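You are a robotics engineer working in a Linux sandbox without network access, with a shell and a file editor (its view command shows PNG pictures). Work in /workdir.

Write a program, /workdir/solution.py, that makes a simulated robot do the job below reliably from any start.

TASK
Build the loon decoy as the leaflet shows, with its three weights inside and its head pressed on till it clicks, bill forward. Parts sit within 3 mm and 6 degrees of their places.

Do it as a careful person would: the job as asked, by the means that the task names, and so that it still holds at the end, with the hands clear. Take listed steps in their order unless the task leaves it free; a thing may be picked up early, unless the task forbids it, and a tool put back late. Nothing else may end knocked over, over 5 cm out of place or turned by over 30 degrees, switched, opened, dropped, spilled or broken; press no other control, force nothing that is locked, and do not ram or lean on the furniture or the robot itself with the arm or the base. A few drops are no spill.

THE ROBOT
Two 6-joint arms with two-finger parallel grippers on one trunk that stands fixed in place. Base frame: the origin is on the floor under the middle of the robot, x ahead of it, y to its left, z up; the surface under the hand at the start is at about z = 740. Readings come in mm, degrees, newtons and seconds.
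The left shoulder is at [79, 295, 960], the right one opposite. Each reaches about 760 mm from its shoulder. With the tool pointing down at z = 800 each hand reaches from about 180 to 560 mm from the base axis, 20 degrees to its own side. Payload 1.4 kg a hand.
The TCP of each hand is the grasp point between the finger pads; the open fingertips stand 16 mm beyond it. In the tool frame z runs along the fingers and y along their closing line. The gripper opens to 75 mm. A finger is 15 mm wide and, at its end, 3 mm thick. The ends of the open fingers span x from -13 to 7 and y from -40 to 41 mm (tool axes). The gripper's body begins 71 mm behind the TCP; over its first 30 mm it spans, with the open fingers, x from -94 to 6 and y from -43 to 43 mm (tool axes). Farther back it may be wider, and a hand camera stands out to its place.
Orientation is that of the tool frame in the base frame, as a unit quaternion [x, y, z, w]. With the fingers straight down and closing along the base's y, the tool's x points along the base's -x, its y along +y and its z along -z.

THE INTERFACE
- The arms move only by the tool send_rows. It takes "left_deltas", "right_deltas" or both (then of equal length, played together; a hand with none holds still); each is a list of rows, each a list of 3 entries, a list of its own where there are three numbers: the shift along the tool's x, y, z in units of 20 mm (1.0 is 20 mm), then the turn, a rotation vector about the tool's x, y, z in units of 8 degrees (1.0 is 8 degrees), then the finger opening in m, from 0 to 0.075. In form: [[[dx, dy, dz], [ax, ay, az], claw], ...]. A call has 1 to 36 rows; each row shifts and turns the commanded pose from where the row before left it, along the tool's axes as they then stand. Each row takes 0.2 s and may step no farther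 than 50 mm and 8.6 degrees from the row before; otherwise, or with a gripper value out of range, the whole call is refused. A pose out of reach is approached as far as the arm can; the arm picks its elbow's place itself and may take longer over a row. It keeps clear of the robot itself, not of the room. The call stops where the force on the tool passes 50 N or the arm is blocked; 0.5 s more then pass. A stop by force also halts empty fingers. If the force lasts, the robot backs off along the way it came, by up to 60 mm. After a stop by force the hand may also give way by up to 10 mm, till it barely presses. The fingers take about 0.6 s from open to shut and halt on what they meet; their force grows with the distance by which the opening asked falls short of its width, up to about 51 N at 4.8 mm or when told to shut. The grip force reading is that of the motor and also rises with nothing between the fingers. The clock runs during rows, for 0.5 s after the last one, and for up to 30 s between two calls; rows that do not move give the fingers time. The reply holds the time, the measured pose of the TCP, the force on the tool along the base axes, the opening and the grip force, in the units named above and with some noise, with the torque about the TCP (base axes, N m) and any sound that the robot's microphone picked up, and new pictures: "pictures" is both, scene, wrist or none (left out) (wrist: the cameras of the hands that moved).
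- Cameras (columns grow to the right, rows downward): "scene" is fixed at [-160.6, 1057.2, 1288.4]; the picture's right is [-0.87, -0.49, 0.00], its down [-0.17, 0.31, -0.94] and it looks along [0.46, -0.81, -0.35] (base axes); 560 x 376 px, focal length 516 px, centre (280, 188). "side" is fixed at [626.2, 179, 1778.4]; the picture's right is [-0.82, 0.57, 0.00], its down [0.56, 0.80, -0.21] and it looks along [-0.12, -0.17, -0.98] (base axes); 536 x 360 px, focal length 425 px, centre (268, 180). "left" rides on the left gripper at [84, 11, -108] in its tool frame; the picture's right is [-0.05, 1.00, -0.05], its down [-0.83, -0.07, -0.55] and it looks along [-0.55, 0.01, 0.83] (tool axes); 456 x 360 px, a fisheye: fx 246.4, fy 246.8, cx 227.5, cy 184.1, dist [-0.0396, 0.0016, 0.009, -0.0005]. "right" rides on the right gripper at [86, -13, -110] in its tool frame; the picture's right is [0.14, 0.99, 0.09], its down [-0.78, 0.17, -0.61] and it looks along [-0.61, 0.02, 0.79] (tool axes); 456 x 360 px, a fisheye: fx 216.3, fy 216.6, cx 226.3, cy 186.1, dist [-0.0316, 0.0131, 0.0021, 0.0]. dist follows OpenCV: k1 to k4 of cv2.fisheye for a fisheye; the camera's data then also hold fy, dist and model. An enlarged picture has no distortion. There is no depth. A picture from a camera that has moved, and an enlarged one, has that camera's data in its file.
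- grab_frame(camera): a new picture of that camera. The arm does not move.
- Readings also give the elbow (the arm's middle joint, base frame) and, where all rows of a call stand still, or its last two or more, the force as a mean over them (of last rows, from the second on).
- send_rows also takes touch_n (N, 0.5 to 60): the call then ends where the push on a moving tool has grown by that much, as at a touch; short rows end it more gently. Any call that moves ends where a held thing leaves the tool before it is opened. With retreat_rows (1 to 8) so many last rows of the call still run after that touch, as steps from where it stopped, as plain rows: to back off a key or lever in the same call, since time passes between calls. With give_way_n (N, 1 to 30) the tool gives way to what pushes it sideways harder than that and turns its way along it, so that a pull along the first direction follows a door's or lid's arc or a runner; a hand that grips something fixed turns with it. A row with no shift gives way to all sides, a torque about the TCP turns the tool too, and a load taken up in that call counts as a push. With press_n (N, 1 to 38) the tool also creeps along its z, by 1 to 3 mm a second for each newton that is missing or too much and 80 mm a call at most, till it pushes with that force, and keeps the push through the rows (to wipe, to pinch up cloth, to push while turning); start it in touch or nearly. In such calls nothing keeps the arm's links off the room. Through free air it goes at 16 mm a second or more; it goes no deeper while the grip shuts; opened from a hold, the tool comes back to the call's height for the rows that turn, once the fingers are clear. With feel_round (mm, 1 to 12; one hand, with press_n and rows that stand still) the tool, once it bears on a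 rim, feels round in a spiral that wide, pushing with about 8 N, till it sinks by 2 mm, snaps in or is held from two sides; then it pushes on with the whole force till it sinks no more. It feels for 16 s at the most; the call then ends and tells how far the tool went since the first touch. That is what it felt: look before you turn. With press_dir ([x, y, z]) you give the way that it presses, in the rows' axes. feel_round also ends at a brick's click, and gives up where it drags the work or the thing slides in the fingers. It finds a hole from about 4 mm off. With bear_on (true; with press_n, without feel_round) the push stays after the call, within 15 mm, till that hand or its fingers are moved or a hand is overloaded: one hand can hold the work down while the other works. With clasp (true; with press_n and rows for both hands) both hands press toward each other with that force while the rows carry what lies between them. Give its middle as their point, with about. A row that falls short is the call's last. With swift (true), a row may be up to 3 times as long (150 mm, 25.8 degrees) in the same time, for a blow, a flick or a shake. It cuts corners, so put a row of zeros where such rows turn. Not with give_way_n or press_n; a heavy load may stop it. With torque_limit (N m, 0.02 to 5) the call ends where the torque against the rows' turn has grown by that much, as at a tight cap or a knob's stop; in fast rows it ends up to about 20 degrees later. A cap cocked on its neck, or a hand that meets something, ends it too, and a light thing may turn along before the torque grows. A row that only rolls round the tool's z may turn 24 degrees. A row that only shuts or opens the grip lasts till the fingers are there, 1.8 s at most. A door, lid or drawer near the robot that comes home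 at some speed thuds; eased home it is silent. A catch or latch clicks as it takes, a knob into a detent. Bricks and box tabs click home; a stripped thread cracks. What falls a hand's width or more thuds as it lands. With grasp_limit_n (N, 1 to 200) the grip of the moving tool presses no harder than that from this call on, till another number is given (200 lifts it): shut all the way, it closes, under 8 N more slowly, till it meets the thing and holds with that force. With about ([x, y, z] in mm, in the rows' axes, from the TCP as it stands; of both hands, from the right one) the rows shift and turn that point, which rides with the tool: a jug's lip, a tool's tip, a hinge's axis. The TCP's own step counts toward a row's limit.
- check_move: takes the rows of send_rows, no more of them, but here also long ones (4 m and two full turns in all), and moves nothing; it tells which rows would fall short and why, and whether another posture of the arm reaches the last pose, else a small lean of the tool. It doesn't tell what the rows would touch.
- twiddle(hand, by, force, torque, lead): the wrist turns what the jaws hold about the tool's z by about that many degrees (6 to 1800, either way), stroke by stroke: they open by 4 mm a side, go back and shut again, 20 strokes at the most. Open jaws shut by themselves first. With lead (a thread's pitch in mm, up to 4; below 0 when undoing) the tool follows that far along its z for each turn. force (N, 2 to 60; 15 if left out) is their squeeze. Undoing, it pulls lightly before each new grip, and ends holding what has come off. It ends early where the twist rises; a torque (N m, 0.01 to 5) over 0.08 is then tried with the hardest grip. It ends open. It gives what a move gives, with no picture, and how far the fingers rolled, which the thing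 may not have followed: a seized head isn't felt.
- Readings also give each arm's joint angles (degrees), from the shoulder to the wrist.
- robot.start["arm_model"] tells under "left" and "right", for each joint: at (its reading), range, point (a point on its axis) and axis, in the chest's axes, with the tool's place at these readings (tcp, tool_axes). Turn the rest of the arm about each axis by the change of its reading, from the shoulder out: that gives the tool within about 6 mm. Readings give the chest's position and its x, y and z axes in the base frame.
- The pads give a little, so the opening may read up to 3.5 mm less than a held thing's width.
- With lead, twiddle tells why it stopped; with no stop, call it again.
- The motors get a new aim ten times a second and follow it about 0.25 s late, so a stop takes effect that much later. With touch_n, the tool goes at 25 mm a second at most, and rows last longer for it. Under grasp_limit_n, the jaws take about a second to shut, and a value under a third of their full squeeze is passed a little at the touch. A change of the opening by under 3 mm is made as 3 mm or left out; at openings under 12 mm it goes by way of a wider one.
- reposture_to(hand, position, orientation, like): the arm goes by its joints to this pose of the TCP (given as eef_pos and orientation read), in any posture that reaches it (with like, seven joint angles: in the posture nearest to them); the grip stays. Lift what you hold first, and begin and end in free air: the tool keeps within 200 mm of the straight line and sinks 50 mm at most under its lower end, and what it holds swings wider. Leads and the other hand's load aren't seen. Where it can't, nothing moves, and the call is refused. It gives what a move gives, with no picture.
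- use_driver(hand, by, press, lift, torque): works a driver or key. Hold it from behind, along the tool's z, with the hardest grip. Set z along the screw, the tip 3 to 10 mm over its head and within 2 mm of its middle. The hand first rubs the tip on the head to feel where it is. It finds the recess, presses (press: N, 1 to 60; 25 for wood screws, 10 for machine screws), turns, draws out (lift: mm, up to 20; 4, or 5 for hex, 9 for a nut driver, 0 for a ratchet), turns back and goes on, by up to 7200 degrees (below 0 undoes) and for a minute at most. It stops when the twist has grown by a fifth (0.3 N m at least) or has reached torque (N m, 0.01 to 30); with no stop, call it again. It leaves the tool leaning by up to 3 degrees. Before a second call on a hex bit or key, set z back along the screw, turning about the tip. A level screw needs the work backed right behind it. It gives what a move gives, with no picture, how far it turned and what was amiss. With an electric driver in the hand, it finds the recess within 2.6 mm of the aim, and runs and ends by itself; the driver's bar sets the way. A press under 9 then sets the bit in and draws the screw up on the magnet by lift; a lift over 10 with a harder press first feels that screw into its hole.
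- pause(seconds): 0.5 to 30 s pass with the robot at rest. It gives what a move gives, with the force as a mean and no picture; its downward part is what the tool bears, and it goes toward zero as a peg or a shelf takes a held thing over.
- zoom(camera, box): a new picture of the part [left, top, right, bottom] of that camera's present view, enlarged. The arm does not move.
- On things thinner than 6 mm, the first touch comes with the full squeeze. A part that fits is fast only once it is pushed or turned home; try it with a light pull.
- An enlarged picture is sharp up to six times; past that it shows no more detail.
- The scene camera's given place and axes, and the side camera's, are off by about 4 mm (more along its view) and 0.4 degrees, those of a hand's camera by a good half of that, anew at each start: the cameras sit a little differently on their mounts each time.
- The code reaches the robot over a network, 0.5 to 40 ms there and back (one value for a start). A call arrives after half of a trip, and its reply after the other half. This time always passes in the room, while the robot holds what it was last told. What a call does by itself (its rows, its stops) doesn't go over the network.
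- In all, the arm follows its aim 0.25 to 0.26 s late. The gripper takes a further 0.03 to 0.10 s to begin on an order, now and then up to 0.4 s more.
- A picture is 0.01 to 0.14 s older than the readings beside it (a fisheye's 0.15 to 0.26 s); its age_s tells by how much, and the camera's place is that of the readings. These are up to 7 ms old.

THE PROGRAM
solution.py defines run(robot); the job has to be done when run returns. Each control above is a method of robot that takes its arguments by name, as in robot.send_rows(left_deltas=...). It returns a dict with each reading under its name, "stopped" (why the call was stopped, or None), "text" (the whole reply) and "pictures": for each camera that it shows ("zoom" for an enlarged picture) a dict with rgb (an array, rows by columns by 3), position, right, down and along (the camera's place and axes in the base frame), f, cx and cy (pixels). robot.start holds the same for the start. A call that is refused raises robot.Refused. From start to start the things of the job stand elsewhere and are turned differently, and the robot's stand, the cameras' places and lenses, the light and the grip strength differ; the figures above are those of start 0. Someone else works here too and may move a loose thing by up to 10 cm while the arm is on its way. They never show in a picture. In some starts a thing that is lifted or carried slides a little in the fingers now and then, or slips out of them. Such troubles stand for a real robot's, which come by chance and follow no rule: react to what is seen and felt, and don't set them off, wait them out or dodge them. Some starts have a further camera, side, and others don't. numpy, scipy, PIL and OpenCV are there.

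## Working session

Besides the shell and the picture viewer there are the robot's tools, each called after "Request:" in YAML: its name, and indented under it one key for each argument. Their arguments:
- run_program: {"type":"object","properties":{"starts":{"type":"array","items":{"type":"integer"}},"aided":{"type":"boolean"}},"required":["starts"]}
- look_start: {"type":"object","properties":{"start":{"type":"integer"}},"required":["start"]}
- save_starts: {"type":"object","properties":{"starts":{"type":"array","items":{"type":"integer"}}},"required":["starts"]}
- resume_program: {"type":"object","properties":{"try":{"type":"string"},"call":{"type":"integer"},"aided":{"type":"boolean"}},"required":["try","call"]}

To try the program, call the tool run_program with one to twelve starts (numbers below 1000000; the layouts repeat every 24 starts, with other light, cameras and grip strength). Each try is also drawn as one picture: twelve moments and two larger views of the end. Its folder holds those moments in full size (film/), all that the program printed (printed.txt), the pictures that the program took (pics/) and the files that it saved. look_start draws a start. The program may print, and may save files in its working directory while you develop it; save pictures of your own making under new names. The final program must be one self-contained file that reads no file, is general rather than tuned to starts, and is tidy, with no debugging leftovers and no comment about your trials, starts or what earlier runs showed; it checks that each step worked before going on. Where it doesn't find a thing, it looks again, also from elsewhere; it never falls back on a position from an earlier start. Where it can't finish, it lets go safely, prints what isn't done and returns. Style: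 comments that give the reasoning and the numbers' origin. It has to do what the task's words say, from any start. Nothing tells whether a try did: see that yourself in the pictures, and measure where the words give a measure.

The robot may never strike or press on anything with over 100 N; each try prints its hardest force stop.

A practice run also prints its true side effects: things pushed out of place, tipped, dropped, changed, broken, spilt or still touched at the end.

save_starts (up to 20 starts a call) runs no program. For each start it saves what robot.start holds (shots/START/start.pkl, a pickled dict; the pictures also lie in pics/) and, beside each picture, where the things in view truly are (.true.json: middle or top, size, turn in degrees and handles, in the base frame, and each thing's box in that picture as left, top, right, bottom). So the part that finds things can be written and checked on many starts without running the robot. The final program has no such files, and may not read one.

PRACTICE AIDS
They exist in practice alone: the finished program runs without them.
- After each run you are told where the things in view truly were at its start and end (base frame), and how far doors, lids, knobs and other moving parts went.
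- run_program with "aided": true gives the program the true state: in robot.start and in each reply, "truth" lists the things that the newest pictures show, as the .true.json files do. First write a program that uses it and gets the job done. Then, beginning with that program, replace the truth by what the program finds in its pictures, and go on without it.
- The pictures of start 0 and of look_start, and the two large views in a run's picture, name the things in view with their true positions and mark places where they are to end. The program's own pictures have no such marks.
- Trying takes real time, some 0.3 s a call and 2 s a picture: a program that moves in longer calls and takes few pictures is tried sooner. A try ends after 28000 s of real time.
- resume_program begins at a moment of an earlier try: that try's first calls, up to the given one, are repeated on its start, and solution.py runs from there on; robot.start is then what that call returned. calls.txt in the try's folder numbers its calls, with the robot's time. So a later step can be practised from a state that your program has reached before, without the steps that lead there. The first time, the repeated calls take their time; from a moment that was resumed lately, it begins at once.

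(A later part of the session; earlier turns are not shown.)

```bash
                      key=lambda pair: dot(pair[0][2, :3], pair[1][2, :3]))
        flat = turn(Z, np.degrees(rotvec(T[:3, :3] @ rest[:3, :3].T)[2])) @ rest
        way = apply(T, thing.shape.centre) - apply(flat, thing.shape.centre)
        thing.put(self.table, shift(way - sight * way[2] / sight[2]) @ flat,
                  mm * FLAT[0], degrees * FLAT[1])

    def identify(self, arm, view, thing, T):
        """Takes a candidate for the thing if an enlarged picture bears it out."""
        camera = arm.pose @ arm.camera
        self.lay(thing, camera @ T, 50, 10, camera[:3, :3] @ apply(T, thing.shape.centre))
'''+s[b:]
open(p,'w').write(s)
EOF
cat > exp/devtail.py <<'EOF'


# ---- dev instrumentation (not part of the final program)
import pickle,time,traceback,os
np.set_printoptions(precision=1,suppress=True,linewidth=200)
_LOG=open('log.txt','w'); _N=[0]; _S=dict(view=None,fits=[],calls=0,job=None,truth={})
def log(*a): print(*a,file=_LOG,flush=True)
def _flush():
    v=_S['view']
    if v is None: return
    im=(255*(np.clip(np.float32(v.picture['rgb'])[:,:,::-1],0,255)/255.)**.75).astype(np.uint8); im=cv2.resize(im,None,fx=2,fy=2,interpolation=cv2.INTER_CUBIC)
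    for f in dict(_S['fits']).values():
        for p,o in zip(f.trace.uv[f.trace.visible],f.found): cv2.circle(im,tuple((((p+.5)*2-.5)*8).astype(int)),8,(0,255,0) if o>.5 else (0,0,255),-1,cv2.LINE_AA,3)
    cv2.imwrite(f'k{_N[0]:03d}.jpg',im); _S.update(view=None,fits=[])
def _wrap(cls,name,before=None,after=None):
    f=getattr(cls,name)
    def g(self,*a,**k):
        if before: before(self,*a,**k)
        r=f(self,*a,**k)
        if after: after(self,r,*a,**k)
        return r
    setattr(cls,name,g)
def _new(self,v,*a): _flush(); _N[0]+=1; _S['view']=v; v.n=_N[0]
_wrap(Arm,'look',after=_new); _wrap(Arm,'zoom',after=_new)
def _sg(self,r,world,arm,view,thing,mm=0,*a,**k):
    n='tips' if thing is world.fingertips else thing.kind.name
    if view is _S['view']: _S['fits'].append((id(thing),self))
    log(f'      k{view.n} {n} mm{mm} sup {self.support:.2f} sh {self.shown:.2f} sur {self.surprise:.1f}',self.step[:3],np.degrees(self.step[3:]))
_wrap(Sighting,'__init__',after=_sg)
def _p(T): return f'{T[:3,3].round()} yaw {np.degrees(np.arctan2(T[1,0],T[0,0])):.0f} tilt {degrees_between(T[:3,2],Z):.0f}'
def _at(): return f'[c{_S["calls"]} cpu{time.process_time():.0f}]'
_wrap(World,'identify',after=lambda s,r,arm,v,t,T:r and log('    FOUND',t.kind.name,_p(t.pose)))
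_wrap(World,'lose',before=lambda s,t:log('    LOSE',t.kind.name))
def _cl(s,r):
    im=np.repeat(np.uint8(255-120*(s.clutter>0))[...,None],3,2)
    for t in s.known():
        for p in ((apply(t.pose,t.shape.points)-GRID[0,0])/CELL).round().astype(int): cv2.circle(im,(int(p[1]),int(p[0])),0,(255,0,0))
    for t in _S['truth'].values():
        if 'reel' in t['name']: p=((np.array(t['centre'])-GRID[0,0])/CELL).round().astype(int); cv2.circle(im,(int(p[1]),int(p[0])),1,(0,0,255))
    cv2.imwrite('clutter.png',im[::-1,::-1])
_wrap(World,'map_clutter',after=_cl)
_wrap(Job,'__init__',after=lambda s,r,*a:_S.update(job=s))
_wrap(Job,'advance',before=lambda s,k,seat:log('ADVANCE',k.name,_at()))
_wrap(Job,'look_over',before=lambda s,*a:log('  look_over',*a,_at()))
_wrap(Job,'pick',before=lambda s,p,arm,g,tool:log('  pick',arm.side,_p(p.pose),'| tool',_p(tool@DOWN),f'roll {np.degrees(tool[2,1]):.0f} pad',(g@PAD)[:3,3],f'slack {arm.solve(tool)[1]:.0f}',_at()),after=lambda s,r,*a:log('    width',s.arm.width))
_wrap(Job,'set_down',before=lambda s,tool:log('  set_down',_p(tool@s.held().local),'| tool',_p(tool@DOWN),_at()))
_wrap(Job,'put_back',before=lambda s:log('  put_back',_at()))
_wrap(Job,'shove',before=lambda s,p,arm,a,b,T:log('  shove',arm.side,_p(p.pose),'->',_p(T),'| tool',_p(a@DOWN),(b-a)[:3,3],_at()))
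_wrap(Job,'insert',before=lambda s,p,seat,tool:log('  insert tool',_p(tool@DOWN),f'slack {s.arm.solve(tool)[1]:.0f}',_at()))
def _rc(s,r,T,*a):
    p=s.held(); log('    reach',r,(s.arm.pose-T)[:3,3],*(['in hull',(inv(s.decoy.pose)@p.pose)[:3,3]] if p and s.decoy.carrier else []),'F',s.arm.reply[s.arm.side+'_wrist_force'])
_wrap(Job,'reach',after=_rc)
_wrap(Job,'confirm',after=lambda s,r,p,seat:log('  SEATED',p.kind.name,(p.local-seat)[:3,3],_at()))
_wrap(Setback,'__init__',before=lambda s,*a:log('  SETBACK',*a,_at()))
_wrap(Stuck,'__init__',before=lambda s,*a:log('STUCK',*a,_at()))
class _Robot:
    def __init__(s,r): s.r=r; s.start={k:v for k,v in r.start.items() if k!='truth'}; s.Refused=r.Refused; s.rec=[]
    def __getattr__(s,n):
        def f(**k):
            r=getattr(s.r,n)(**k); _S['calls']+=1
            tr=r.pop('truth',None); s.rec.append((n,r,tr))
            for t in tr or []: _S['truth'][t['name'],tuple(t['centre'])]=t
            ex=[l for l in r['text'].split('\n') if not l.startswith(('left','right','chest','time_s')) and 'pic' not in l]
            if n=='send_rows' and ex: log('    !',' | '.join(ex)[:150].replace('the force on the tool changed by as much as was asked','touch').split('; the commanded')[0])
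            return r
        return f
_run=run
def run(robot):
    R=_Robot(robot)
    for t in robot.start.get('truth',[]): _S['truth'][t['name'],tuple(t['centre'])]=t
    try: _run(R)
    except Exception: log('CRASH',traceback.format_exc()); print('CRASH')
    _flush(); tr={}; j=_S['job']; pickle.dump((R.start,R.rec),open('rec.pkl','wb'))
    for c in ('scene','side'):
        if c not in robot.start['pictures'] or not j.decoy.carrier: continue
        v=View(robot.start['pictures'][c]); p=apply(inv(v.pose),j.decoy.pose[:3,3]+[0,0,55]); u=v.project(p); h=v.scale(p)*np.array([200,150])
        r=robot.zoom(camera=c,box=np.clip([u-h,u+h],0,v.size).ravel().tolist()); cv2.imwrite(f'end_{c}.jpg',r['pictures']['zoom']['rgb'][:,:,::-1])
        for t in r.get('truth',[]): tr[t['name'],tuple(t['centre'])]=t
    h=[t for t in tr.values() if 'hull' in t['name']]
    if h:
        H=inv(shift([*h[0]['centre'][:2],h[0]['foot_top_z'][0]])@turn(Z,h[0]['yaw']))
        log('TRUTH','; '.join(f"{t['name'].split()[-1][:4]} {apply(H,np.r_[t['centre'][:2],t['foot_top_z'][0]]).round().astype(int)} {(t['yaw']-h[0]['yaw']+180)%360-180:.0f}/{t.get('tilt')}" for t in tr.values() if t['name'].split()[-1] in('wing','weight','tail','back','collar','head')))
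    log('END done',j.done,_at(),'pics',_N[0])
EOF
cat > build.sh <<'EOF'
#!/bin/bash
# ./build.sh dev -> with instrumentation; ./build.sh -> final
cd /workdir; cat src/[1-9]*.py > solution.py; [ "$1" = dev ] && cat exp/devtail.py >> solution.py; python3 -m py_compile solution.py; wc -l solution.py
EOF
chmod +x build.sh; ./build.sh dev
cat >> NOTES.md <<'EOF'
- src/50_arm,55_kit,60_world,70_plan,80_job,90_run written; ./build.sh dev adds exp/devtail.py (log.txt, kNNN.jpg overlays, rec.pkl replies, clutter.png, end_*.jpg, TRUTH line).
EOF
cat > tools/plan_test.py <<'EOF'
exec(open('/workdir/tools/dev.py').read()); exec(open('/workdir/tools/layouts.py').read())
class R: pass
def world(s):
    r=R(); r.start=start(s); W=World(r); tr=truth(s); W.estimate.x[W.table.slots]=tr[0]['foot_top_z'][0]; filled=np.zeros(GRID.shape[:2],bool)
    for t in tr:
        n=t['name'].split()[-1]; th=[x for x in W.things if x.kind.name.startswith(n) and not x.carrier]
        if th: th[0].put(W.table,shift([*t['centre'][:2],0])@turn(Z,t['yaw'])@th[0].kind.rests[0],1,1)
        elif n=='rung': filled|=norm(GRID[...,:2]-t['centre'][:2])<14
    filled|=GRID[...,0]<160
    W.clutter=CELL*(ndimage.distance_transform_edt(filled)-ndimage.distance_transform_edt(~filled)); return W
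if __name__=='__main__':
  for s in map(int,sys.argv[1:]):
    W=world(s); out=f'{s:2d}'; t0=time.time()
    for kind,seat in STEPS:
        part=[t for t in W.things if t.kind is kind][0]; out+=' '+kind.name[:2]+':'
        for i in range(5):
            p=Plan(W,part,shift(seat)); c=p.pick()
            if not c:
                c=p.shove()
                if not c: out+='STUCK'; break
                W.lay(part,c[3],1,1); out+=f'SHOVE{norm((c[2]-c[1])[:3,3]):.0f},'; continue
            arm,g,tool=c; part.put(arm,inv(g),1,1); ok,t2=p.place(arm); out+=f'{arm.side[0]}{degrees_between(tool[:3,2],-Z):.0f}'+(f'({p.cost:.0f})' if i==0 and p.cost>60 else '')
            if t2 is None: out+='NOPLACE'; break
            if ok: break
            W.lay(part,t2@part.local,1,1); out+=','
        W.decoy.shape+=part.shape.moved(shift(seat)); W.things.remove(part)
    print(out,f'{time.time()-t0:.0f}s',flush=True)
EOF
export OMP_NUM_THREADS=1 OPENBLAS_NUM_THREADS=1; (python3 tools/plan_test.py 0 1 2 3 4 5 6 7 8 9 10 11 > /tmp/o1 2>&1 &  python3 tools/plan_test.py 12 13 14 15 16 17 18 19 20 21 22 23 > /tmp/o2 2>&1; wait); cat /tmp/o1 /tmp/o2
```

```text
1648 solution.py
 0 wi:l20 wi:l5 we:r45(84) we:l15 we:r20 ta:r0 ba:l36(76) co:l0 he:r38(197),l5 4s
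 1 wi:l0,r0 wi:l0 we:r0 we:r20 we:r5 ta:r17 ba:r36(73) co:r5 he:r48(94) 6s
 2 wi:l30 wi:l20 we:r15 we:r15 we:r30 ta:SHOVE83,l30,r0 ba:l30 co:r10 he:r2(163),r43,l15 11s
 3 wi:l35 wi:r10 we:l20 we:r15 we:r15 ta:SHOVE83,l30,r0 ba:l30 co:l20 he:r2(157),r43,l10 10s
 4 wi:l45(97) wi:l30 we:r10 we:r0 we:r0 ta:SHOVE38,r26 ba:r0 co:r10 he:r38(137),r15 6s
 5 wi:l9(99),r10 wi:r30 we:r10 we:r5 we:r25 ta:SHOVE53,r25 ba:r5 co:r20 he:r43(130),r25 8s
 6 wi:r31(73) wi:r5 we:r20 we:r5 we:r5 ta:r0 ba:r45(106) co:r5 he:r43(110),r10 6s
/workdir/src/70_plan.py:179: RuntimeWarning: invalid value encountered in multiply
  contact = behind + way * body.entry(behind, way[None], 0)
/workdir/src/70_plan.py:180: RuntimeWarning: invalid value encountered in matmul
  face = body.planes[np.argmax(body.planes @ np.r_[contact, 1]), :3]
/workdir/src/10_geom.py:56: RuntimeWarning: invalid value encountered in matmul
  return points @ T[:3, :3].T + T[:3, 3]
Traceback (most recent call last):
  File "/workdir/tools/plan_test.py", line 19, in <module>
    c=p.shove()
  File "/workdir/src/70_plan.py", line 206, in shove
    slides.sort(key=lambda slide_: promise(slide_[3]) + 0.2 * slide_[2])
    ~~~~~~~~~~~^^^^^^^^^^^^^^^^^^^^^^^^^^^^^^^^^^^^^^^^^^^^^^^^^^^^^^^^^
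  File "/workdir/src/70_plan.py", line 206, in <lambda>
    slides.sort(key=lambda slide_: promise(slide_[3]) + 0.2 * slide_[2])
                                   ~~~~~~~^^^^^^^^^^^
  File "/workdir/src/70_plan.py", line 204, in promise
    return -2 * min(max(arm.solve(tools)[1].max() for arm in arms), 25)
                    ~~~^^^^^^^^^^^^^^^^^^^^^^^^^^^^^^^^^^^^^^^^^^^
  File "/workdir/src/70_plan.py", line 204, in <genexpr>
    return -2 * min(max(arm.solve(tools)[1].max() for arm in arms), 25)
                        ~~~~~~~~~~~~~~~~~~~~~~~^^
ValueError: zero-size array to reduction operation maximum which has no identity
12 wi:SHOVE68,l45,r5 wi:r35 we:r20 we:r10 we:r10 ta:SHOVE83,r40 ba:r20 co:r25 he:r22(184),r43,r35 13s
13 wi:l10 wi:l0 we:l10 we:l0 we:r5 ta:r25(77),l0 ba:l0 co:l15 he:r2(163),l43,l20 10s
14 wi:l0 wi:l0 we:r5 we:l35 we:r20 ta:r0(72),l15 ba:SHOVE68,l35 co:r0 he:SHOVE68,r32,l43,l0 14s
15 wi:l0 wi:l0 we:l20 we:l20 we:l5 ta:l35(83),l0 ba:l15 co:l20 he:r27(166),l43,l0 9s
16 wi:l0 wi:l0 we:l40(67) we:r5 we:r20 ta:r10 ba:SHOVE68,l30 co:r0 he:r12(121),l48 11s
17 wi:l5 wi:l0 we:r0 we:r0 we:r5 ta:l45(105) ba:l41(85) co:r20 he:r2(117),r48 4s
18 wi:l30 wi:l5 we:r10 we:r5 we:r5 ta:SHOVE53,r30,l0 ba:l36(72) co:l40(79) he:r2(126),r48 11s
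19 wi:l0 wi:l0 we:r35(64) we:l15 we:r20 ta:r0(71),r20 ba:l35 co:l15 he:r39(142),l0 6s
20 wi:l0 wi:l0 we:r5 we:r5 we:r5 ta:r10 ba:r50(131) co:r0 he:r43(104),r0 5s
21 wi:l0(63),r10 wi:l20 we:r10 we:r5 we:r5 ta:SHOVE68,l30,r0 ba:r20 co:r20 he:r43(117),l5 9s
22 wi:l35 wi:l5 we:l15 we:r10 we:r30 ta:r40 ba:l17 co:r25 he:r43(106),l0 4s
23 wi:SHOVE83,l40 wi:l0 we:r45(91) we:r0 we:r5 ta:SHOVE68,l35,r0 ba:r25 co:r5 he:r27(173),l43,l0 12s
```

```bash
cd /workdir && ls && cat build.sh && wc -l src/*.py && cat src/10_geom.py src/20_shapes.py
```

```text
__pycache__
build.sh
exp
pics
runs
shots
solution.py
src
start0
tools
v
#!/bin/bash
# ./build.sh dev -> with instrumentation; ./build.sh -> final
cd /workdir; cat src/[1-9]*.py > solution.py; [ "$1" = dev ] && cat exp/devtail.py >> solution.py; python3 -m py_compile solution.py; wc -l solution.py
   91 src/10_geom.py
  186 src/20_shapes.py
  232 src/30_vision.py
   55 src/40_chain.py
  157 src/50_arm.py
   65 src/55_kit.py
  215 src/60_world.py
  224 src/70_plan.py
  332 src/80_job.py
    8 src/90_run.py
 1565 total
import functools
import itertools

import cv2
import numpy as np
from numpy.lib.stride_tricks import sliding_window_view
from scipy import ndimage
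from scipy.spatial import ConvexHull
from scipy.spatial.transform import Rotation

# ---------------------------------------------------------------------------
# Geometry. Lengths are in mm; a pose is a 4 x 4 matrix.
# ---------------------------------------------------------------------------
X, Y, Z = np.eye(3)
inv = np.linalg.inv


def norm(v):
    return np.linalg.norm(v, axis=-1)


def unit(v):
    v = np.asarray(v, float)
    return v / np.maximum(norm(v), 1e-12)[..., None]


def dot(a, b):
    return np.sum(a * b, axis=-1)


def rot(vector):
    return Rotation.from_rotvec(vector).as_matrix()


def rotvec(R):
    return Rotation.from_matrix(R).as_rotvec()


def pose(R=np.eye(3), p=(0, 0, 0)):
    """A pose, or a stack of poses, from rotations and positions."""
    R, p = np.asarray(R, float), np.asarray(p, float)
    T = np.zeros(np.broadcast_shapes(R.shape[:-2], p.shape[:-1]) + (4, 4))
    T[..., :3, :3], T[..., :3, 3], T[..., 3, 3] = R, p, 1
    return T


def turn(axis, degrees):
    return pose(rot(np.multiply.outer(np.radians(degrees), axis)))


def shift(p):
    return pose(p=p)


def apply(T, points):
    return points @ T[:3, :3].T + T[:3, 3]


def spin(v, axis, angle):
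    """Vectors v turned about a unit axis by angles in radians."""
    c, s = np.cos(angle)[..., None], np.sin(angle)[..., None]
    return v * c + np.cross(axis, v) * s + axis * dot(axis, v)[..., None] * (1 - c)


def angle_about(axis, a, b):
    return np.arctan2(dot(axis, np.cross(a, b)), dot(a, b) - dot(a, axis) * dot(b, axis))


def degrees_between(a, b):
    return np.degrees(np.arccos(np.clip(dot(unit(a), unit(b)), -1, 1)))


def nudged(T, step, pivot):
    """T after a step (shift, rotation vector) given in T's own axes about a pivot of its own."""
    R = rot(step[3:])
    return T @ pose(R, step[:3] + pivot - R @ pivot)


def step_between(A, B, pivot):
    """The step that nudged() needs to get from A to B."""
    M = inv(A) @ B
    return np.r_[apply(M, pivot) - pivot, rotvec(M[:3, :3])]


def spread(mm, degrees, axes=np.eye(3)):
    """Covariance of a step, from standard deviations along and about the columns of axes."""
    both = np.kron(np.eye(2), axes)
    sigma = np.r_[np.broadcast_to(mm, 3), np.radians(np.broadcast_to(degrees, 3))]
    return both @ np.diag(sigma ** 2) @ both.T


# ---------------------------------------------------------------------------
# Shapes: convex solids, whose outlines show in a picture, and rims (edges on a face).
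# ---------------------------------------------------------------------------
# How the inside of an edge looks against its outside.
DARK, CHECKED, PALE, SHADED, STEEL = range(5)


class Solid:
    def __init__(self, points, tone, traced=True):
        self.points, self.tone, self.traced = np.asarray(points, float), tone, traced
        self.planes = np.unique(ConvexHull(self.points).equations.round(4), axis=0)
        self.centre = (self.points.min(0) + self.points.max(0)) / 2
        self.radius = norm(self.points - self.centre).max()

    def outline(self, eye):
        """Indices of the points on the outline seen from eye, clockwise in the picture."""
        ahead = unit(self.centre - eye)
        right = unit(np.cross(ahead, X if abs(ahead[0]) < 0.8 else Y))
        q = (self.points - eye) @ np.array([right, np.cross(ahead, right), ahead]).T
        flat = 1000 * q[:, :2] / np.maximum(q[:, 2:], 1)
        return cv2.convexHull(flat.astype(np.float32), returnPoints=False)[:, 0]

    def entry(self, eye, rays, grow):
        """Distance at which unit rays from eye enter the solid grown by some mm; inf on a miss."""
        out = np.full(len(rays), np.inf)
        near = norm(np.cross(rays, self.centre - eye)) < self.radius + grow
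        if near.any():
            rate = rays[near] @ self.planes[:, :3].T
            t = (grow - self.planes @ np.r_[eye, 1]) / np.where(rate == 0, 1e-9, rate)
            first = np.where(rate < 0, t, 0).max(1)
            out[near] = np.where(first < np.where(rate >= 0, t, np.inf).min(1), first, np.inf)
        return out

    def distance(self, points):
        """About how far points lie outside the solid; below zero inside."""
        return (points @ self.planes[:, :3].T + self.planes[:, 3]).max(-1)


class Rim:
    def __init__(self, points, tone, normal=Z):
        self.points, self.tone, self.normal = np.asarray(points, float), tone, normal

    def outline(self, eye):
        """As Solid.outline; a rim seen at a grazing angle or from behind has none."""
        sight = unit(eye - self.points.mean(0))
        if dot(sight, self.normal) < 0.25:
            return np.zeros(0, int)
        winding = np.cross(self.points, np.roll(self.points, -1, 0)).sum(0)
        return np.arange(len(self.points))[::-1 if dot(winding, sight) > 0 else 1]


class Shape:
    def __init__(self, solids, rims=()):
        self.solids, self.rims = list(solids), list(rims)
        self.points = np.vstack([s.points for s in self.solids])
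        self.centre = (self.points.min(0) + self.points.max(0)) / 2
        self.radius = norm(self.points - self.centre).max()

    def moved(self, T):
        return Shape([Solid(apply(T, s.points), s.tone, s.traced) for s in self.solids],
                     [Rim(apply(T, r.points), r.tone, unit(T[:3, :3] @ r.normal))
                      for r in self.rims])

    def __add__(self, other):
        return Shape(self.solids + other.solids, self.rims + other.rims)


def circle(r, z, x=0.0, y=0.0, n=24):
    a = np.arange(n) * 2 * np.pi / n
    return np.c_[x + r * np.cos(a), y + r * np.sin(a), np.full(n, float(z))]


def lathe(profile, x=0.0, y=0.0, n=24):
    """Points of an upright turned body, from (radius, height) pairs."""
    return np.vstack([circle(r, z, x, y, n) for r, z in profile])


def oval(z, length, width, power, taper=0.0, n=48):
    """A superellipse with these half axes, narrower toward +x by taper."""
    c, s, _ = circle(1, 0, n=n).T
    x = np.sign(c) * np.abs(c) ** (2 / power)
    y = np.sign(s) * np.abs(s) ** (2 / power) * (1 - taper * x)
    return np.c_[length * x, width * y, np.full(n, float(z))]


def box(xs, ys, zs):
    return np.array(list(itertools.product(xs, ys, zs)), float)


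# The kit's dimensions, measured from enlarged pictures of its parts. In each part's frame x runs
# aft and z up from the face on which it is to sit.
DECK = 41.0
WELLS = (-36.0, 2.0, 40.0)
WELL_DEPTH = 13.5
NECK = -95.0


def make_hull():
    deck = oval(DECK, 134.9, 56.7, 2.34, 0.13)
    belly = [oval(z, a, b, 2.34, 0.13) for z, a, b in ((0, 95, 41), (12, 124, 52), (25, 133, 55))]
    small = [(4, DECK), (4, DECK + 15.8), (2.3, DECK + 17.8)]
    pegs = [lathe(small, x, y, 12) for x, y in
            ((-30, 36.6), (-30, -36.6), (35, 36.6), (35, -36.6), (87, 0), (112, 0))]
    pegs.append(lathe([(5.9, DECK), (5.9, DECK + 33.4), (3.6, DECK + 36)], NECK, 0, 16))
    return Shape([Solid(np.vstack(belly + [deck]), PALE, False)] + [Solid(p, SHADED) for p in pegs],
                 [Rim(deck, PALE)] + [Rim(circle(11.4, DECK, x), SHADED) for x in WELLS])


def make_wing(side):
    """side is the sign of y on the curved edge; the flat edge faces the hull's middle."""
    x, y = np.array([(-80.5, 3.1), (-80.5, 8.7), (-79, 13.7), (-74, 19.6), (-66, 26.4), (-55, 29.4),
                     (-40, 31.8), (-22, 32), (0, 31.1), (20, 28.7), (40, 25.2), (60, 18),
                     (72, 12.2), (81.7, 4.7), (81.7, 2.6), (70, 1.5), (50, 0), (-55, 0),
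                     (-70, 1.2)]).T
    layers = [np.c_[x * long + aft, side * (y * wide - 16.5), np.full(len(x), z)]
              for z, long, aft, wide in ((0, 1, 0, 1), (14.3, 1, 0, 1), (19.9, 0.97, -0.2, 0.88),
                                         (24.3, 0.85, -1.7, 0.56))]
    return Shape([Solid(np.vstack(layers), CHECKED)],
                 [Rim(circle(4.4, 24.1, hole, -2.9 * side), SHADED) for hole in (-44.9, 20.1)])


def make_back():
    layers = ((0, 68.8, 20.6), (20.2, 68.8, 20.6), (35, 59.7, 20.8), (41, 50.9, 17.9),
              (45.1, 37.6, 12))
    return Shape([Solid(np.vstack([oval(*layer, 6.5) for layer in layers]), CHECKED)])


def make_tail():
    sections = ((-36.8, 18.45, 0.9, 22.3), (-35.9, 19.35, 0, 23.2), (9.2, 19.35, 0, 18.8),
                (40.5, 6.2, 11.5, 19.8), (41.4, 5.3, 12.4, 18.9))
    points = [box([x], [a - w, w - a], [low + b, high - b])
              for x, w, low, high in sections for a, b in ((0, 0.9), (0.9, 0))]
    return Shape([Solid(np.vstack(points), DARK)],
                 [Rim(circle(4.45, 22.7, -23.2), SHADED), Rim(circle(4.45, 21.4, 1.8), SHADED)])


def make_head():
    a = np.radians(np.arange(-80, 81, 16))
    skull = lathe(zip(np.cos(a), np.sin(a)), n=20)[:, ::-1] * [33.4, 19, 19.7] + [-8.9, 0, 50.2]
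    bill = lathe([(9.1, -34), (5.9, -60), (1.1, -86.7)], n=12)[:, ::-1] + [0, 0, 47.9]
    neck = lathe([(19.1, 0), (19.1, 20.3), (15.3, 48)], n=32)
    return Shape([Solid(p, DARK) for p in (neck, skull, bill)], [Rim(circle(6.5, 0), SHADED, -Z)])


SHAPES = {
    "hull": make_hull(), "wing+": make_wing(1), "wing-": make_wing(-1), "back": make_back(),
    "tail": make_tail(), "head": make_head(),
    "weight": Shape([Solid(lathe([(8.5, 0), (11, 2.5), (11, 24.3), (8.5, 27)]), STEEL)],
                    [Rim(circle(8.5, 27), STEEL), Rim(circle(8.5, 0), STEEL, -Z)]),
    "collar": Shape([Solid(lathe([(22.6, 0), (22.6, 16)], n=36), STEEL)],
                    [Rim(circle(22.6, 16, n=36), PALE), Rim(circle(6.45, 16), SHADED)]),
}


# Sections of the finger on the tool's +y side, from its tip: z, x from, x to, y from, y to.
FINGER = ((14.6, -3.9, 6.9, 0, 2.3), (1, -15.8, 7, 0, 4.3), (-23.6, -37.7, 7.5, 1.35, 9.9),
          (-52, -58, 9.8, 2, 25), (-62, -94, 9.8, 2, 27))


@functools.lru_cache(None)
def fingers(opening):
    """Both fingers in the tool's frame. Only their lower halves are known well enough to trace."""
    solids = []
    for side in (1, -1):
        sections = [box((x0, x1), (opening / 2 + y0, opening / 2 + y1), [z]) * [1, side, 1]
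                    for z, x0, x1, y0, y1 in FINGER]
        solids += [Solid(np.vstack(sections[i:i + 2]), DARK, i < 2) for i in range(4)]
    return Shape(solids + [Solid(box((-94, 6), (-50, 50), (-170, -60)), DARK, False)])


def hand_points(opening):
    """Points on the hand and its camera, in the tool's frame, to keep clear of things."""
    table = np.array(FINGER)
    points = []
    for z in (16, 11, 6, 1, -5, -11, -17, -24, -33, -42, -52):
        _, x0, x1, y0, y1 = (np.interp(-z, -table[:, 0], column) for column in table.T)
        xs = np.linspace(x0, x1, int((x1 - x0) / 11) + 2)
        points.append(box(xs, opening / 2 + np.array([y0, y1]), [z]))
    points.append(box((-94, -76), opening / 2 + np.array([2, 25]), [-54]))
    points.append(box(np.linspace(-90, 6, 6), (10, 30, 50), [-66]))
    points.append(box((78, 106), (0, 25), (-102, -130)))
    points.append(box((-80, -44, -8), (0, 36), (-120, -190)))
    points = np.vstack(points)
    return np.vstack([points, points * [1, -1, 1]])
```

```bash
cd /workdir && cat src/30_vision.py src/40_chain.py
```

```text
# ---------------------------------------------------------------------------
# Fitting a shape to a picture. Poses here are in the camera's frame.
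# ---------------------------------------------------------------------------
BORDER = 64  # pixels of padding round a map of slopes


class View:
    """A picture with its camera."""

    def __init__(self, picture):
        self.picture = picture
        self.rgb = cv2.GaussianBlur(np.asarray(picture["rgb"], np.float32), (0, 0), 0.7)
        self.size = np.array(self.rgb.shape[1::-1])
        axes = np.array([picture["right"], picture["down"], picture["along"]]).T
        self.pose = pose(rot(rotvec(axes)), picture["position"])
        self.f = np.array([picture["f"], picture.get("fy", picture["f"])])
        self.middle = np.array([picture["cx"], picture["cy"]])
        self.dist = picture["dist"] if picture.get("model") == "fisheye" else None
        self.slopes = functools.lru_cache(None)(self.find_slopes)

    def project(self, points):
        """Pixel indices (column, row) of points in the camera's frame."""
        if self.dist is None:
            return points[..., :2] / np.maximum(points[..., 2:], 1) * self.f + self.middle
        angle = np.arctan2(norm(points[..., :2]), points[..., 2])
        bent = angle * np.polyval(np.r_[self.dist[::-1], 1], angle ** 2)
        return unit(points[..., :2]) * bent[..., None] * self.f + self.middle - 0.5

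    def shows(self, points, margin=3):
        uv = self.project(points)
        inside = np.all((uv > margin) & (uv < self.size - 1 - margin), axis=-1)
        # A fisheye's corners are black beyond about 63 degrees off its axis.
        return inside & (unit(points)[..., 2] > 0.46)

    def scale(self, point):
        """Pixels per mm at a point in the camera's frame."""
        return self.f[0] / (max(point[2], 1) if self.dist is None else norm(point))

    def sample(self, image, points):
        """The values that an image of this view has at a grid of points."""
        return cv2.remap(image, self.project(points).astype(np.float32), None, cv2.INTER_LINEAR,
                         borderMode=cv2.BORDER_REPLICATE)

    def cover(self, others):
        """A mask of the pixels that shapes hide, given as (shape, pose), and of the corners."""
        rim = self.project(circle(1.9, 1, n=72))
        mask = cv2.fillPoly(np.ones(self.size[::-1], np.uint8), [rim.astype(np.int32)], 0)
        for shape, T in others:
            for solid in shape.solids:
                loop = apply(T, solid.points[solid.outline(inv(T)[:3, 3])])
                loop = np.linspace(loop, np.roll(loop, -1, 0), 4, axis=1).reshape(-1, 3)
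                if loop[:, 2].min() > 0:
                    cv2.fillPoly(mask, [np.rint(self.project(loop)).astype(np.int32)], 1)
        return cv2.dilate(mask, np.ones((7, 7), np.uint8))

    def without(self, others):
        """This view with those shapes painted over in the colours round them."""
        rgb = cv2.inpaint(np.uint8(self.picture["rgb"]), self.cover(others), 3, cv2.INPAINT_TELEA)
        return View(dict(self.picture, rgb=rgb))

    def find_slopes(self, shrink, spots):
        """Relative colour gradients of the shrunk picture, as it is and without its light spots."""
        small = cv2.resize(self.rgb, None, fx=shrink, fy=shrink, interpolation=cv2.INTER_AREA)
        disc = cv2.getStructuringElement(cv2.MORPH_ELLIPSE, (spots, spots))
        both = []
        for image in (small, cv2.morphologyEx(small, cv2.MORPH_OPEN, disc)):
            image = cv2.GaussianBlur(image, (0, 0), 0.8)
            level = 3.2 * (cv2.dilate(image, np.ones((5, 5), np.uint8)) + 12)
            both.append(np.stack([cv2.Sobel(image, -1, *d) / level for d in ((1, 0), (0, 1))], 2))
        return np.pad(both, [(0, 0)] + [(BORDER, BORDER)] * 2 + [(0, 0)] * 2)


class Trace:
    """Samples along those edges of a shape that should be visible, with their picture normals.

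    others lists (shape, pose) of the things that may hide them or stand behind them.
    """

    def __init__(self, view, shape, T, others=(), pixels=3.0):
        eye = inv(T)[:3, 3]
        self.scale = view.scale(apply(T, shape.centre))
        self.spacing = pixels / self.scale
        lines = [s for s in shape.solids if s.traced] + shape.rims
        points, ahead, owner = [], [], []
        for k, line in enumerate(lines):
            loop = line.points[line.outline(eye)]
            if len(loop):
                loop = np.vstack([loop, loop[:1]])
                seen = unit(loop - eye) * norm(shape.centre - eye)
                run = np.r_[0, np.cumsum(norm(np.diff(seen, axis=0)))]
                at = np.arange(self.spacing / 2, run[-1], self.spacing)
                for store, where in ((points, at), (ahead, at + 0.02 * self.spacing)):
                    store.append(np.array([np.interp(where, run, c) for c in loop.T]).T)
                owner += [k] * len(at)
        self.points, self.owner = np.vstack(points), np.array(owner, int)
        self.tone = np.array([line.tone for line in lines])[self.owner]
        seen = apply(T, self.points)
        self.uv = view.project(seen)
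        along = unit(view.project(apply(T, np.vstack(ahead))) - self.uv)
        self.normal = np.c_[along[:, 1], -along[:, 0]]

        # An edge is of no use where it is hidden, or dark against something dark.
        rays, depth = unit(seen), norm(seen)
        self.visible = np.ones(len(seen), bool)
        for other, pose_, grow in [(shape, T, -0.1)] + [(s, P, 1.2) for s, P in others]:
            other_eye, other_rays = inv(pose_)[:3, 3], rays @ pose_[:3, :3]
            for solid in other.solids:
                test = self.owner != (lines.index(solid) if grow < 0 and solid.traced else -1)
                entry = np.full(len(rays), np.inf)
                entry[test] = solid.entry(other_eye, other_rays[test], grow)
                self.visible &= entry > depth - 2.5
                if solid.tone in (DARK, CHECKED):
                    self.visible &= np.isinf(entry) | (self.tone > CHECKED)
            if grow < 0:
                self.whole = max(self.visible.sum(), 1)
        self.visible &= view.shows(seen)

    def responses(self, view, reach):
        """Edge contrast along each sample's normal, in half pixels out to +-reach."""
        offsets = np.arange(-2 * reach - 2, 2 * reach + 3) / 2
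        at = (self.uv[:, None] + self.normal[:, None] * offsets[:, None]).astype(np.float32)
        ribbon = cv2.remap(view.rgb, at, None, cv2.INTER_LINEAR, borderMode=cv2.BORDER_REPLICATE)
        # White checks and stripes are under 9 mm long: wipe them out along the edge.
        for k in np.unique(self.owner[self.tone == CHECKED]):
            rows = self.owner == k
            size = int(10 / self.spacing) + 1
            ribbon[rows] = ndimage.grey_opening(ribbon[rows], size=(size, 1, 1), mode="wrap")
        change = ribbon[:, 4:] - ribbon[:, :-4]
        level = ndimage.maximum_filter1d(ribbon, 15, axis=1)[:, 2:-2] + 12
        response = np.zeros(change.shape[:2])
        for tone in np.unique(self.tone):
            response[self.tone == tone] = contrast((change / level)[self.tone == tone], tone)
        return offsets[2:-2], response


def contrast(change, tone):
    """Edge strength (1 is a clear edge) from the relative outward change of red, green, blue.

    Dark parts stand out from wood and hull in red; the pale ones stand out from wood in blue.
    Steel mirrors its surroundings, so any change counts.
    """
    if tone == STEEL:
        return norm(change) / 0.2
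    if tone in (DARK, CHECKED):
        return change[..., 0] / 0.25
    return change[..., 2] / (0.15 if tone == SHADED else -0.15)


class Fit:
    """A shape's pose from its edges, starting at T, with a prior (mean, covariance of a step).

    support is the share of the visible edge that was found, shown the share of the whole edge
    that is visible, and weight the information that the picture gives about a step from pose.
    """

    def __init__(self, view, shape, T, prior, others=(), reaches=(8, 4, 2)):
        mean, stiffness = prior[0], inv(prior[1])
        self.pose, self.support, self.shown, self.weight = T, 0.0, 0.0, np.zeros((6, 6))
        for reach in reaches:
            trace = self.trace = Trace(view, shape, self.pose, others)
            use = trace.visible
            if use.sum() < 10:
                self.support, self.found = 0.0, np.zeros(use.sum())
                return
            offset, strength = peaks(*trace.responses(view, reach))
            offset, strength = offset[use], np.clip(strength[use], 0, 1) ** 2
            points, uv, normal = trace.points[use], trace.uv[use], trace.normal[use]

            def across(P):
                return dot(view.project(apply(P, points)) - uv, normal)

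            J = np.array([across(nudged(self.pose, 1e-4 * e, shape.centre))
                          for e in np.eye(6)]).T / 1e-4
            # Each sample pulls toward the edges near it; "near" shrinks from round to round.
            for sigma in np.geomspace(reach / 2, max(reach / 5, 0.5), 5):
                miss = offset - across(self.pose)[:, None]
                pull = strength * np.exp(-0.5 * (miss / sigma) ** 2)
                pull /= pull.sum(1, keepdims=True) + 0.15
                # Neighbouring samples err together, so each counts as good to 2 sigma only.
                self.weight = (J.T * pull.sum(1)) @ J / (2 * sigma) ** 2
                push = J.T @ dot(pull, miss) / (2 * sigma) ** 2
                push += stiffness @ step_between(self.pose, mean, shape.centre)
                step = np.linalg.solve(self.weight + stiffness, push)
                self.pose = nudged(self.pose, step, shape.centre)
            miss = offset - across(self.pose)[:, None]
            close = np.abs(miss) < max(0.9, 0.45 * trace.scale)
            self.found = (np.clip(4 * strength, 0, 1) * close).max(1)
            self.support, self.shown = self.found.mean(), use.sum() / trace.whole


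def peaks(offsets, response, count=4):
    """Places and heights of the highest local maxima of each row."""
    before, here, after = response[:, :-2], response[:, 1:-1], response[:, 2:]
    height = np.where((here > before) & (here >= after) & (here > 0), here, 0)
    place = offsets[1:-1] + 0.25 * np.clip(
        (after - before) / np.maximum(2 * here - before - after, 1e-6), -1, 1)
    best = np.argsort(-height, axis=1)[:, :count]
    return np.take_along_axis(place, best, 1), np.take_along_axis(height, best, 1)


def slide(view, shape, guesses, mm, others=()):
    """Slides each guessed pose up to mm across the picture to where its edges match best.

    Returns (score, pose) pairs, best first. The picture is shrunk so that the search is coarse.
    """
    centre = apply(guesses[0], shape.centre)
    scale = view.scale(centre)
    shrink = 1.5 ** min(0, round(np.log(np.clip(28 / shape.radius, 0.42, 1.3) / scale) / 0.4))
    n = min(int(mm * scale * shrink) + 1, BORDER - 1)
    windows = sliding_window_view(view.slopes(shrink, int(10 * scale * shrink) | 1),
                                  (2 * n + 1, 2 * n + 1), axis=(1, 2))
    nearness = 1 - 0.05 * (np.mgrid[-n:n + 1, -n:n + 1] ** 2).sum(0) / n ** 2
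    sideways = np.linalg.svd(centre[None])[2][1:]
    per_mm = view.project(centre + sideways) - view.project(centre)
    out = []
    for T in guesses:
        trace = Trace(view, shape, T, others, pixels=3 / shrink)
        score = np.zeros(nearness.shape)
        for tone in np.unique(trace.tone[trace.visible]):
            use = trace.visible & (trace.tone == tone)
            u, v = np.rint((trace.uv[use] + 0.5) * shrink - 0.5).astype(int).T + BORDER - n
            dx, dy = windows[int(tone == CHECKED), v, u].transpose(1, 0, 3, 4, 2)
            nx, ny = trace.normal[use].T.astype(np.float32)[:, :, None, None, None]
            across, along = contrast(dx * nx + dy * ny, tone), contrast(dy * nx - dx * ny, tone)
            score += np.clip(across - np.abs(along), 0, 1).sum(0)
        score *= nearness / max(trace.visible.sum(), 0.4 * trace.whole)
        row, column = np.unravel_index(score.argmax(), score.shape)
        move = np.linalg.solve(per_mm.T, (np.array([column, row]) - n) / shrink) @ sideways
        out.append((score.max(), shift(move) @ T))
    return sorted(out, key=lambda pair: -pair[0])


# ---------------------------------------------------------------------------
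# An arm's kinematics: a turret, three parallel joints, the wrist's yaw and the roll.
# ---------------------------------------------------------------------------
class Chain:
    def __init__(self, start, side):
        model, real = start["arm_model"][side], [0, 1, 3, 4, 5, 6]  # the third joint is fixed
        chest = pose(np.array(start["chest axes"]).T, start["chest position"])
        self.at, self.range = np.array(model["at"])[real], np.array(model["range"])[real]
        self.point = apply(chest, np.array(model["point"])[real])
        self.axis = unit(np.array(model["axis"])[real] @ chest[:3, :3].T)
        self.home = chest @ pose(np.array(model["tool_axes"]).T, model["tcp"])
        self.home[:3, :3] = rot(rotvec(self.home[:3, :3]))
        self.wrist = self.point[5] + self.axis[5] * dot(self.point[4] - self.point[5], self.axis[5])

    def forward(self, joints):
        """The tool's pose at these joint angles (degrees)."""
        T = np.eye(4)
        for point, axis, change in zip(self.point, self.axis, np.moveaxis(joints - self.at, -1, 0)):
            R = turn(axis, change)[..., :3, :3]
            T = T @ pose(R, point - R @ point)
        return T @ self.home

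    def inverse(self, T):
        """Joint angles for tool poses, and by how many mm the arm could still stretch there."""
        p, a, level = self.point, self.axis, self.axis[1]
        change = T[..., :3, :3] @ self.home[:3, :3].T
        wrist = T[..., :3, 3] + change @ (self.wrist - self.home[:3, 3]) - p[0]
        turret = angle_about(a[0], self.wrist - p[0], wrist)

        # With the turret turned back, the wrist's three angles follow from the tool's axes.
        wrist = p[0] + spin(wrist, a[0], -turret)
        roll_axis, yaw_axis = (spin(change @ a[i], a[0], -turret) for i in (5, 4))
        yaw = np.arcsin(np.clip(dot(level, roll_axis), -1, 1)) - np.arcsin(dot(level, a[5]))
        yaw = yaw * np.sign(dot(level, np.cross(a[4], a[5])))
        pitch = angle_about(level, spin(a[5], a[4], yaw), roll_axis)
        roll = angle_about(a[5], a[4], spin(spin(yaw_axis, level, -pitch), a[4], -yaw))

        # Upper arm and forearm form a triangle with the line from shoulder to wrist.
        line = wrist + spin(p[3] - self.wrist, level, pitch) - p[1]
        upper, fore = p[2] - p[1], p[3] - p[2]
        bend = angle_about(level, upper, fore)
        cosine = (dot(line, line) - dot(upper, upper) - dot(fore, fore)) / 2 / norm(upper) / norm(fore)
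        elbow = np.sign(bend) * np.arccos(np.clip(cosine, -1, 1)) - bend
        shoulder = angle_about(level, upper + spin(fore, level, elbow), line)
        angles = np.stack([turret, shoulder, elbow, pitch - shoulder - elbow, yaw, roll], -1)
        middle = self.range.mean(1)
        joints = (self.at + np.degrees(angles) - middle + 180) % 360 - 180 + middle
        return joints, norm(upper) + norm(fore) - norm(line)

    def slack(self, joints, stretch):
        """How far the arm is from its nearest limit, in degrees of a joint or mm of stretch."""
        room = np.minimum(joints - self.range[:, 0], self.range[:, 1] - joints).min(-1)
        return np.minimum(room, stretch)
```

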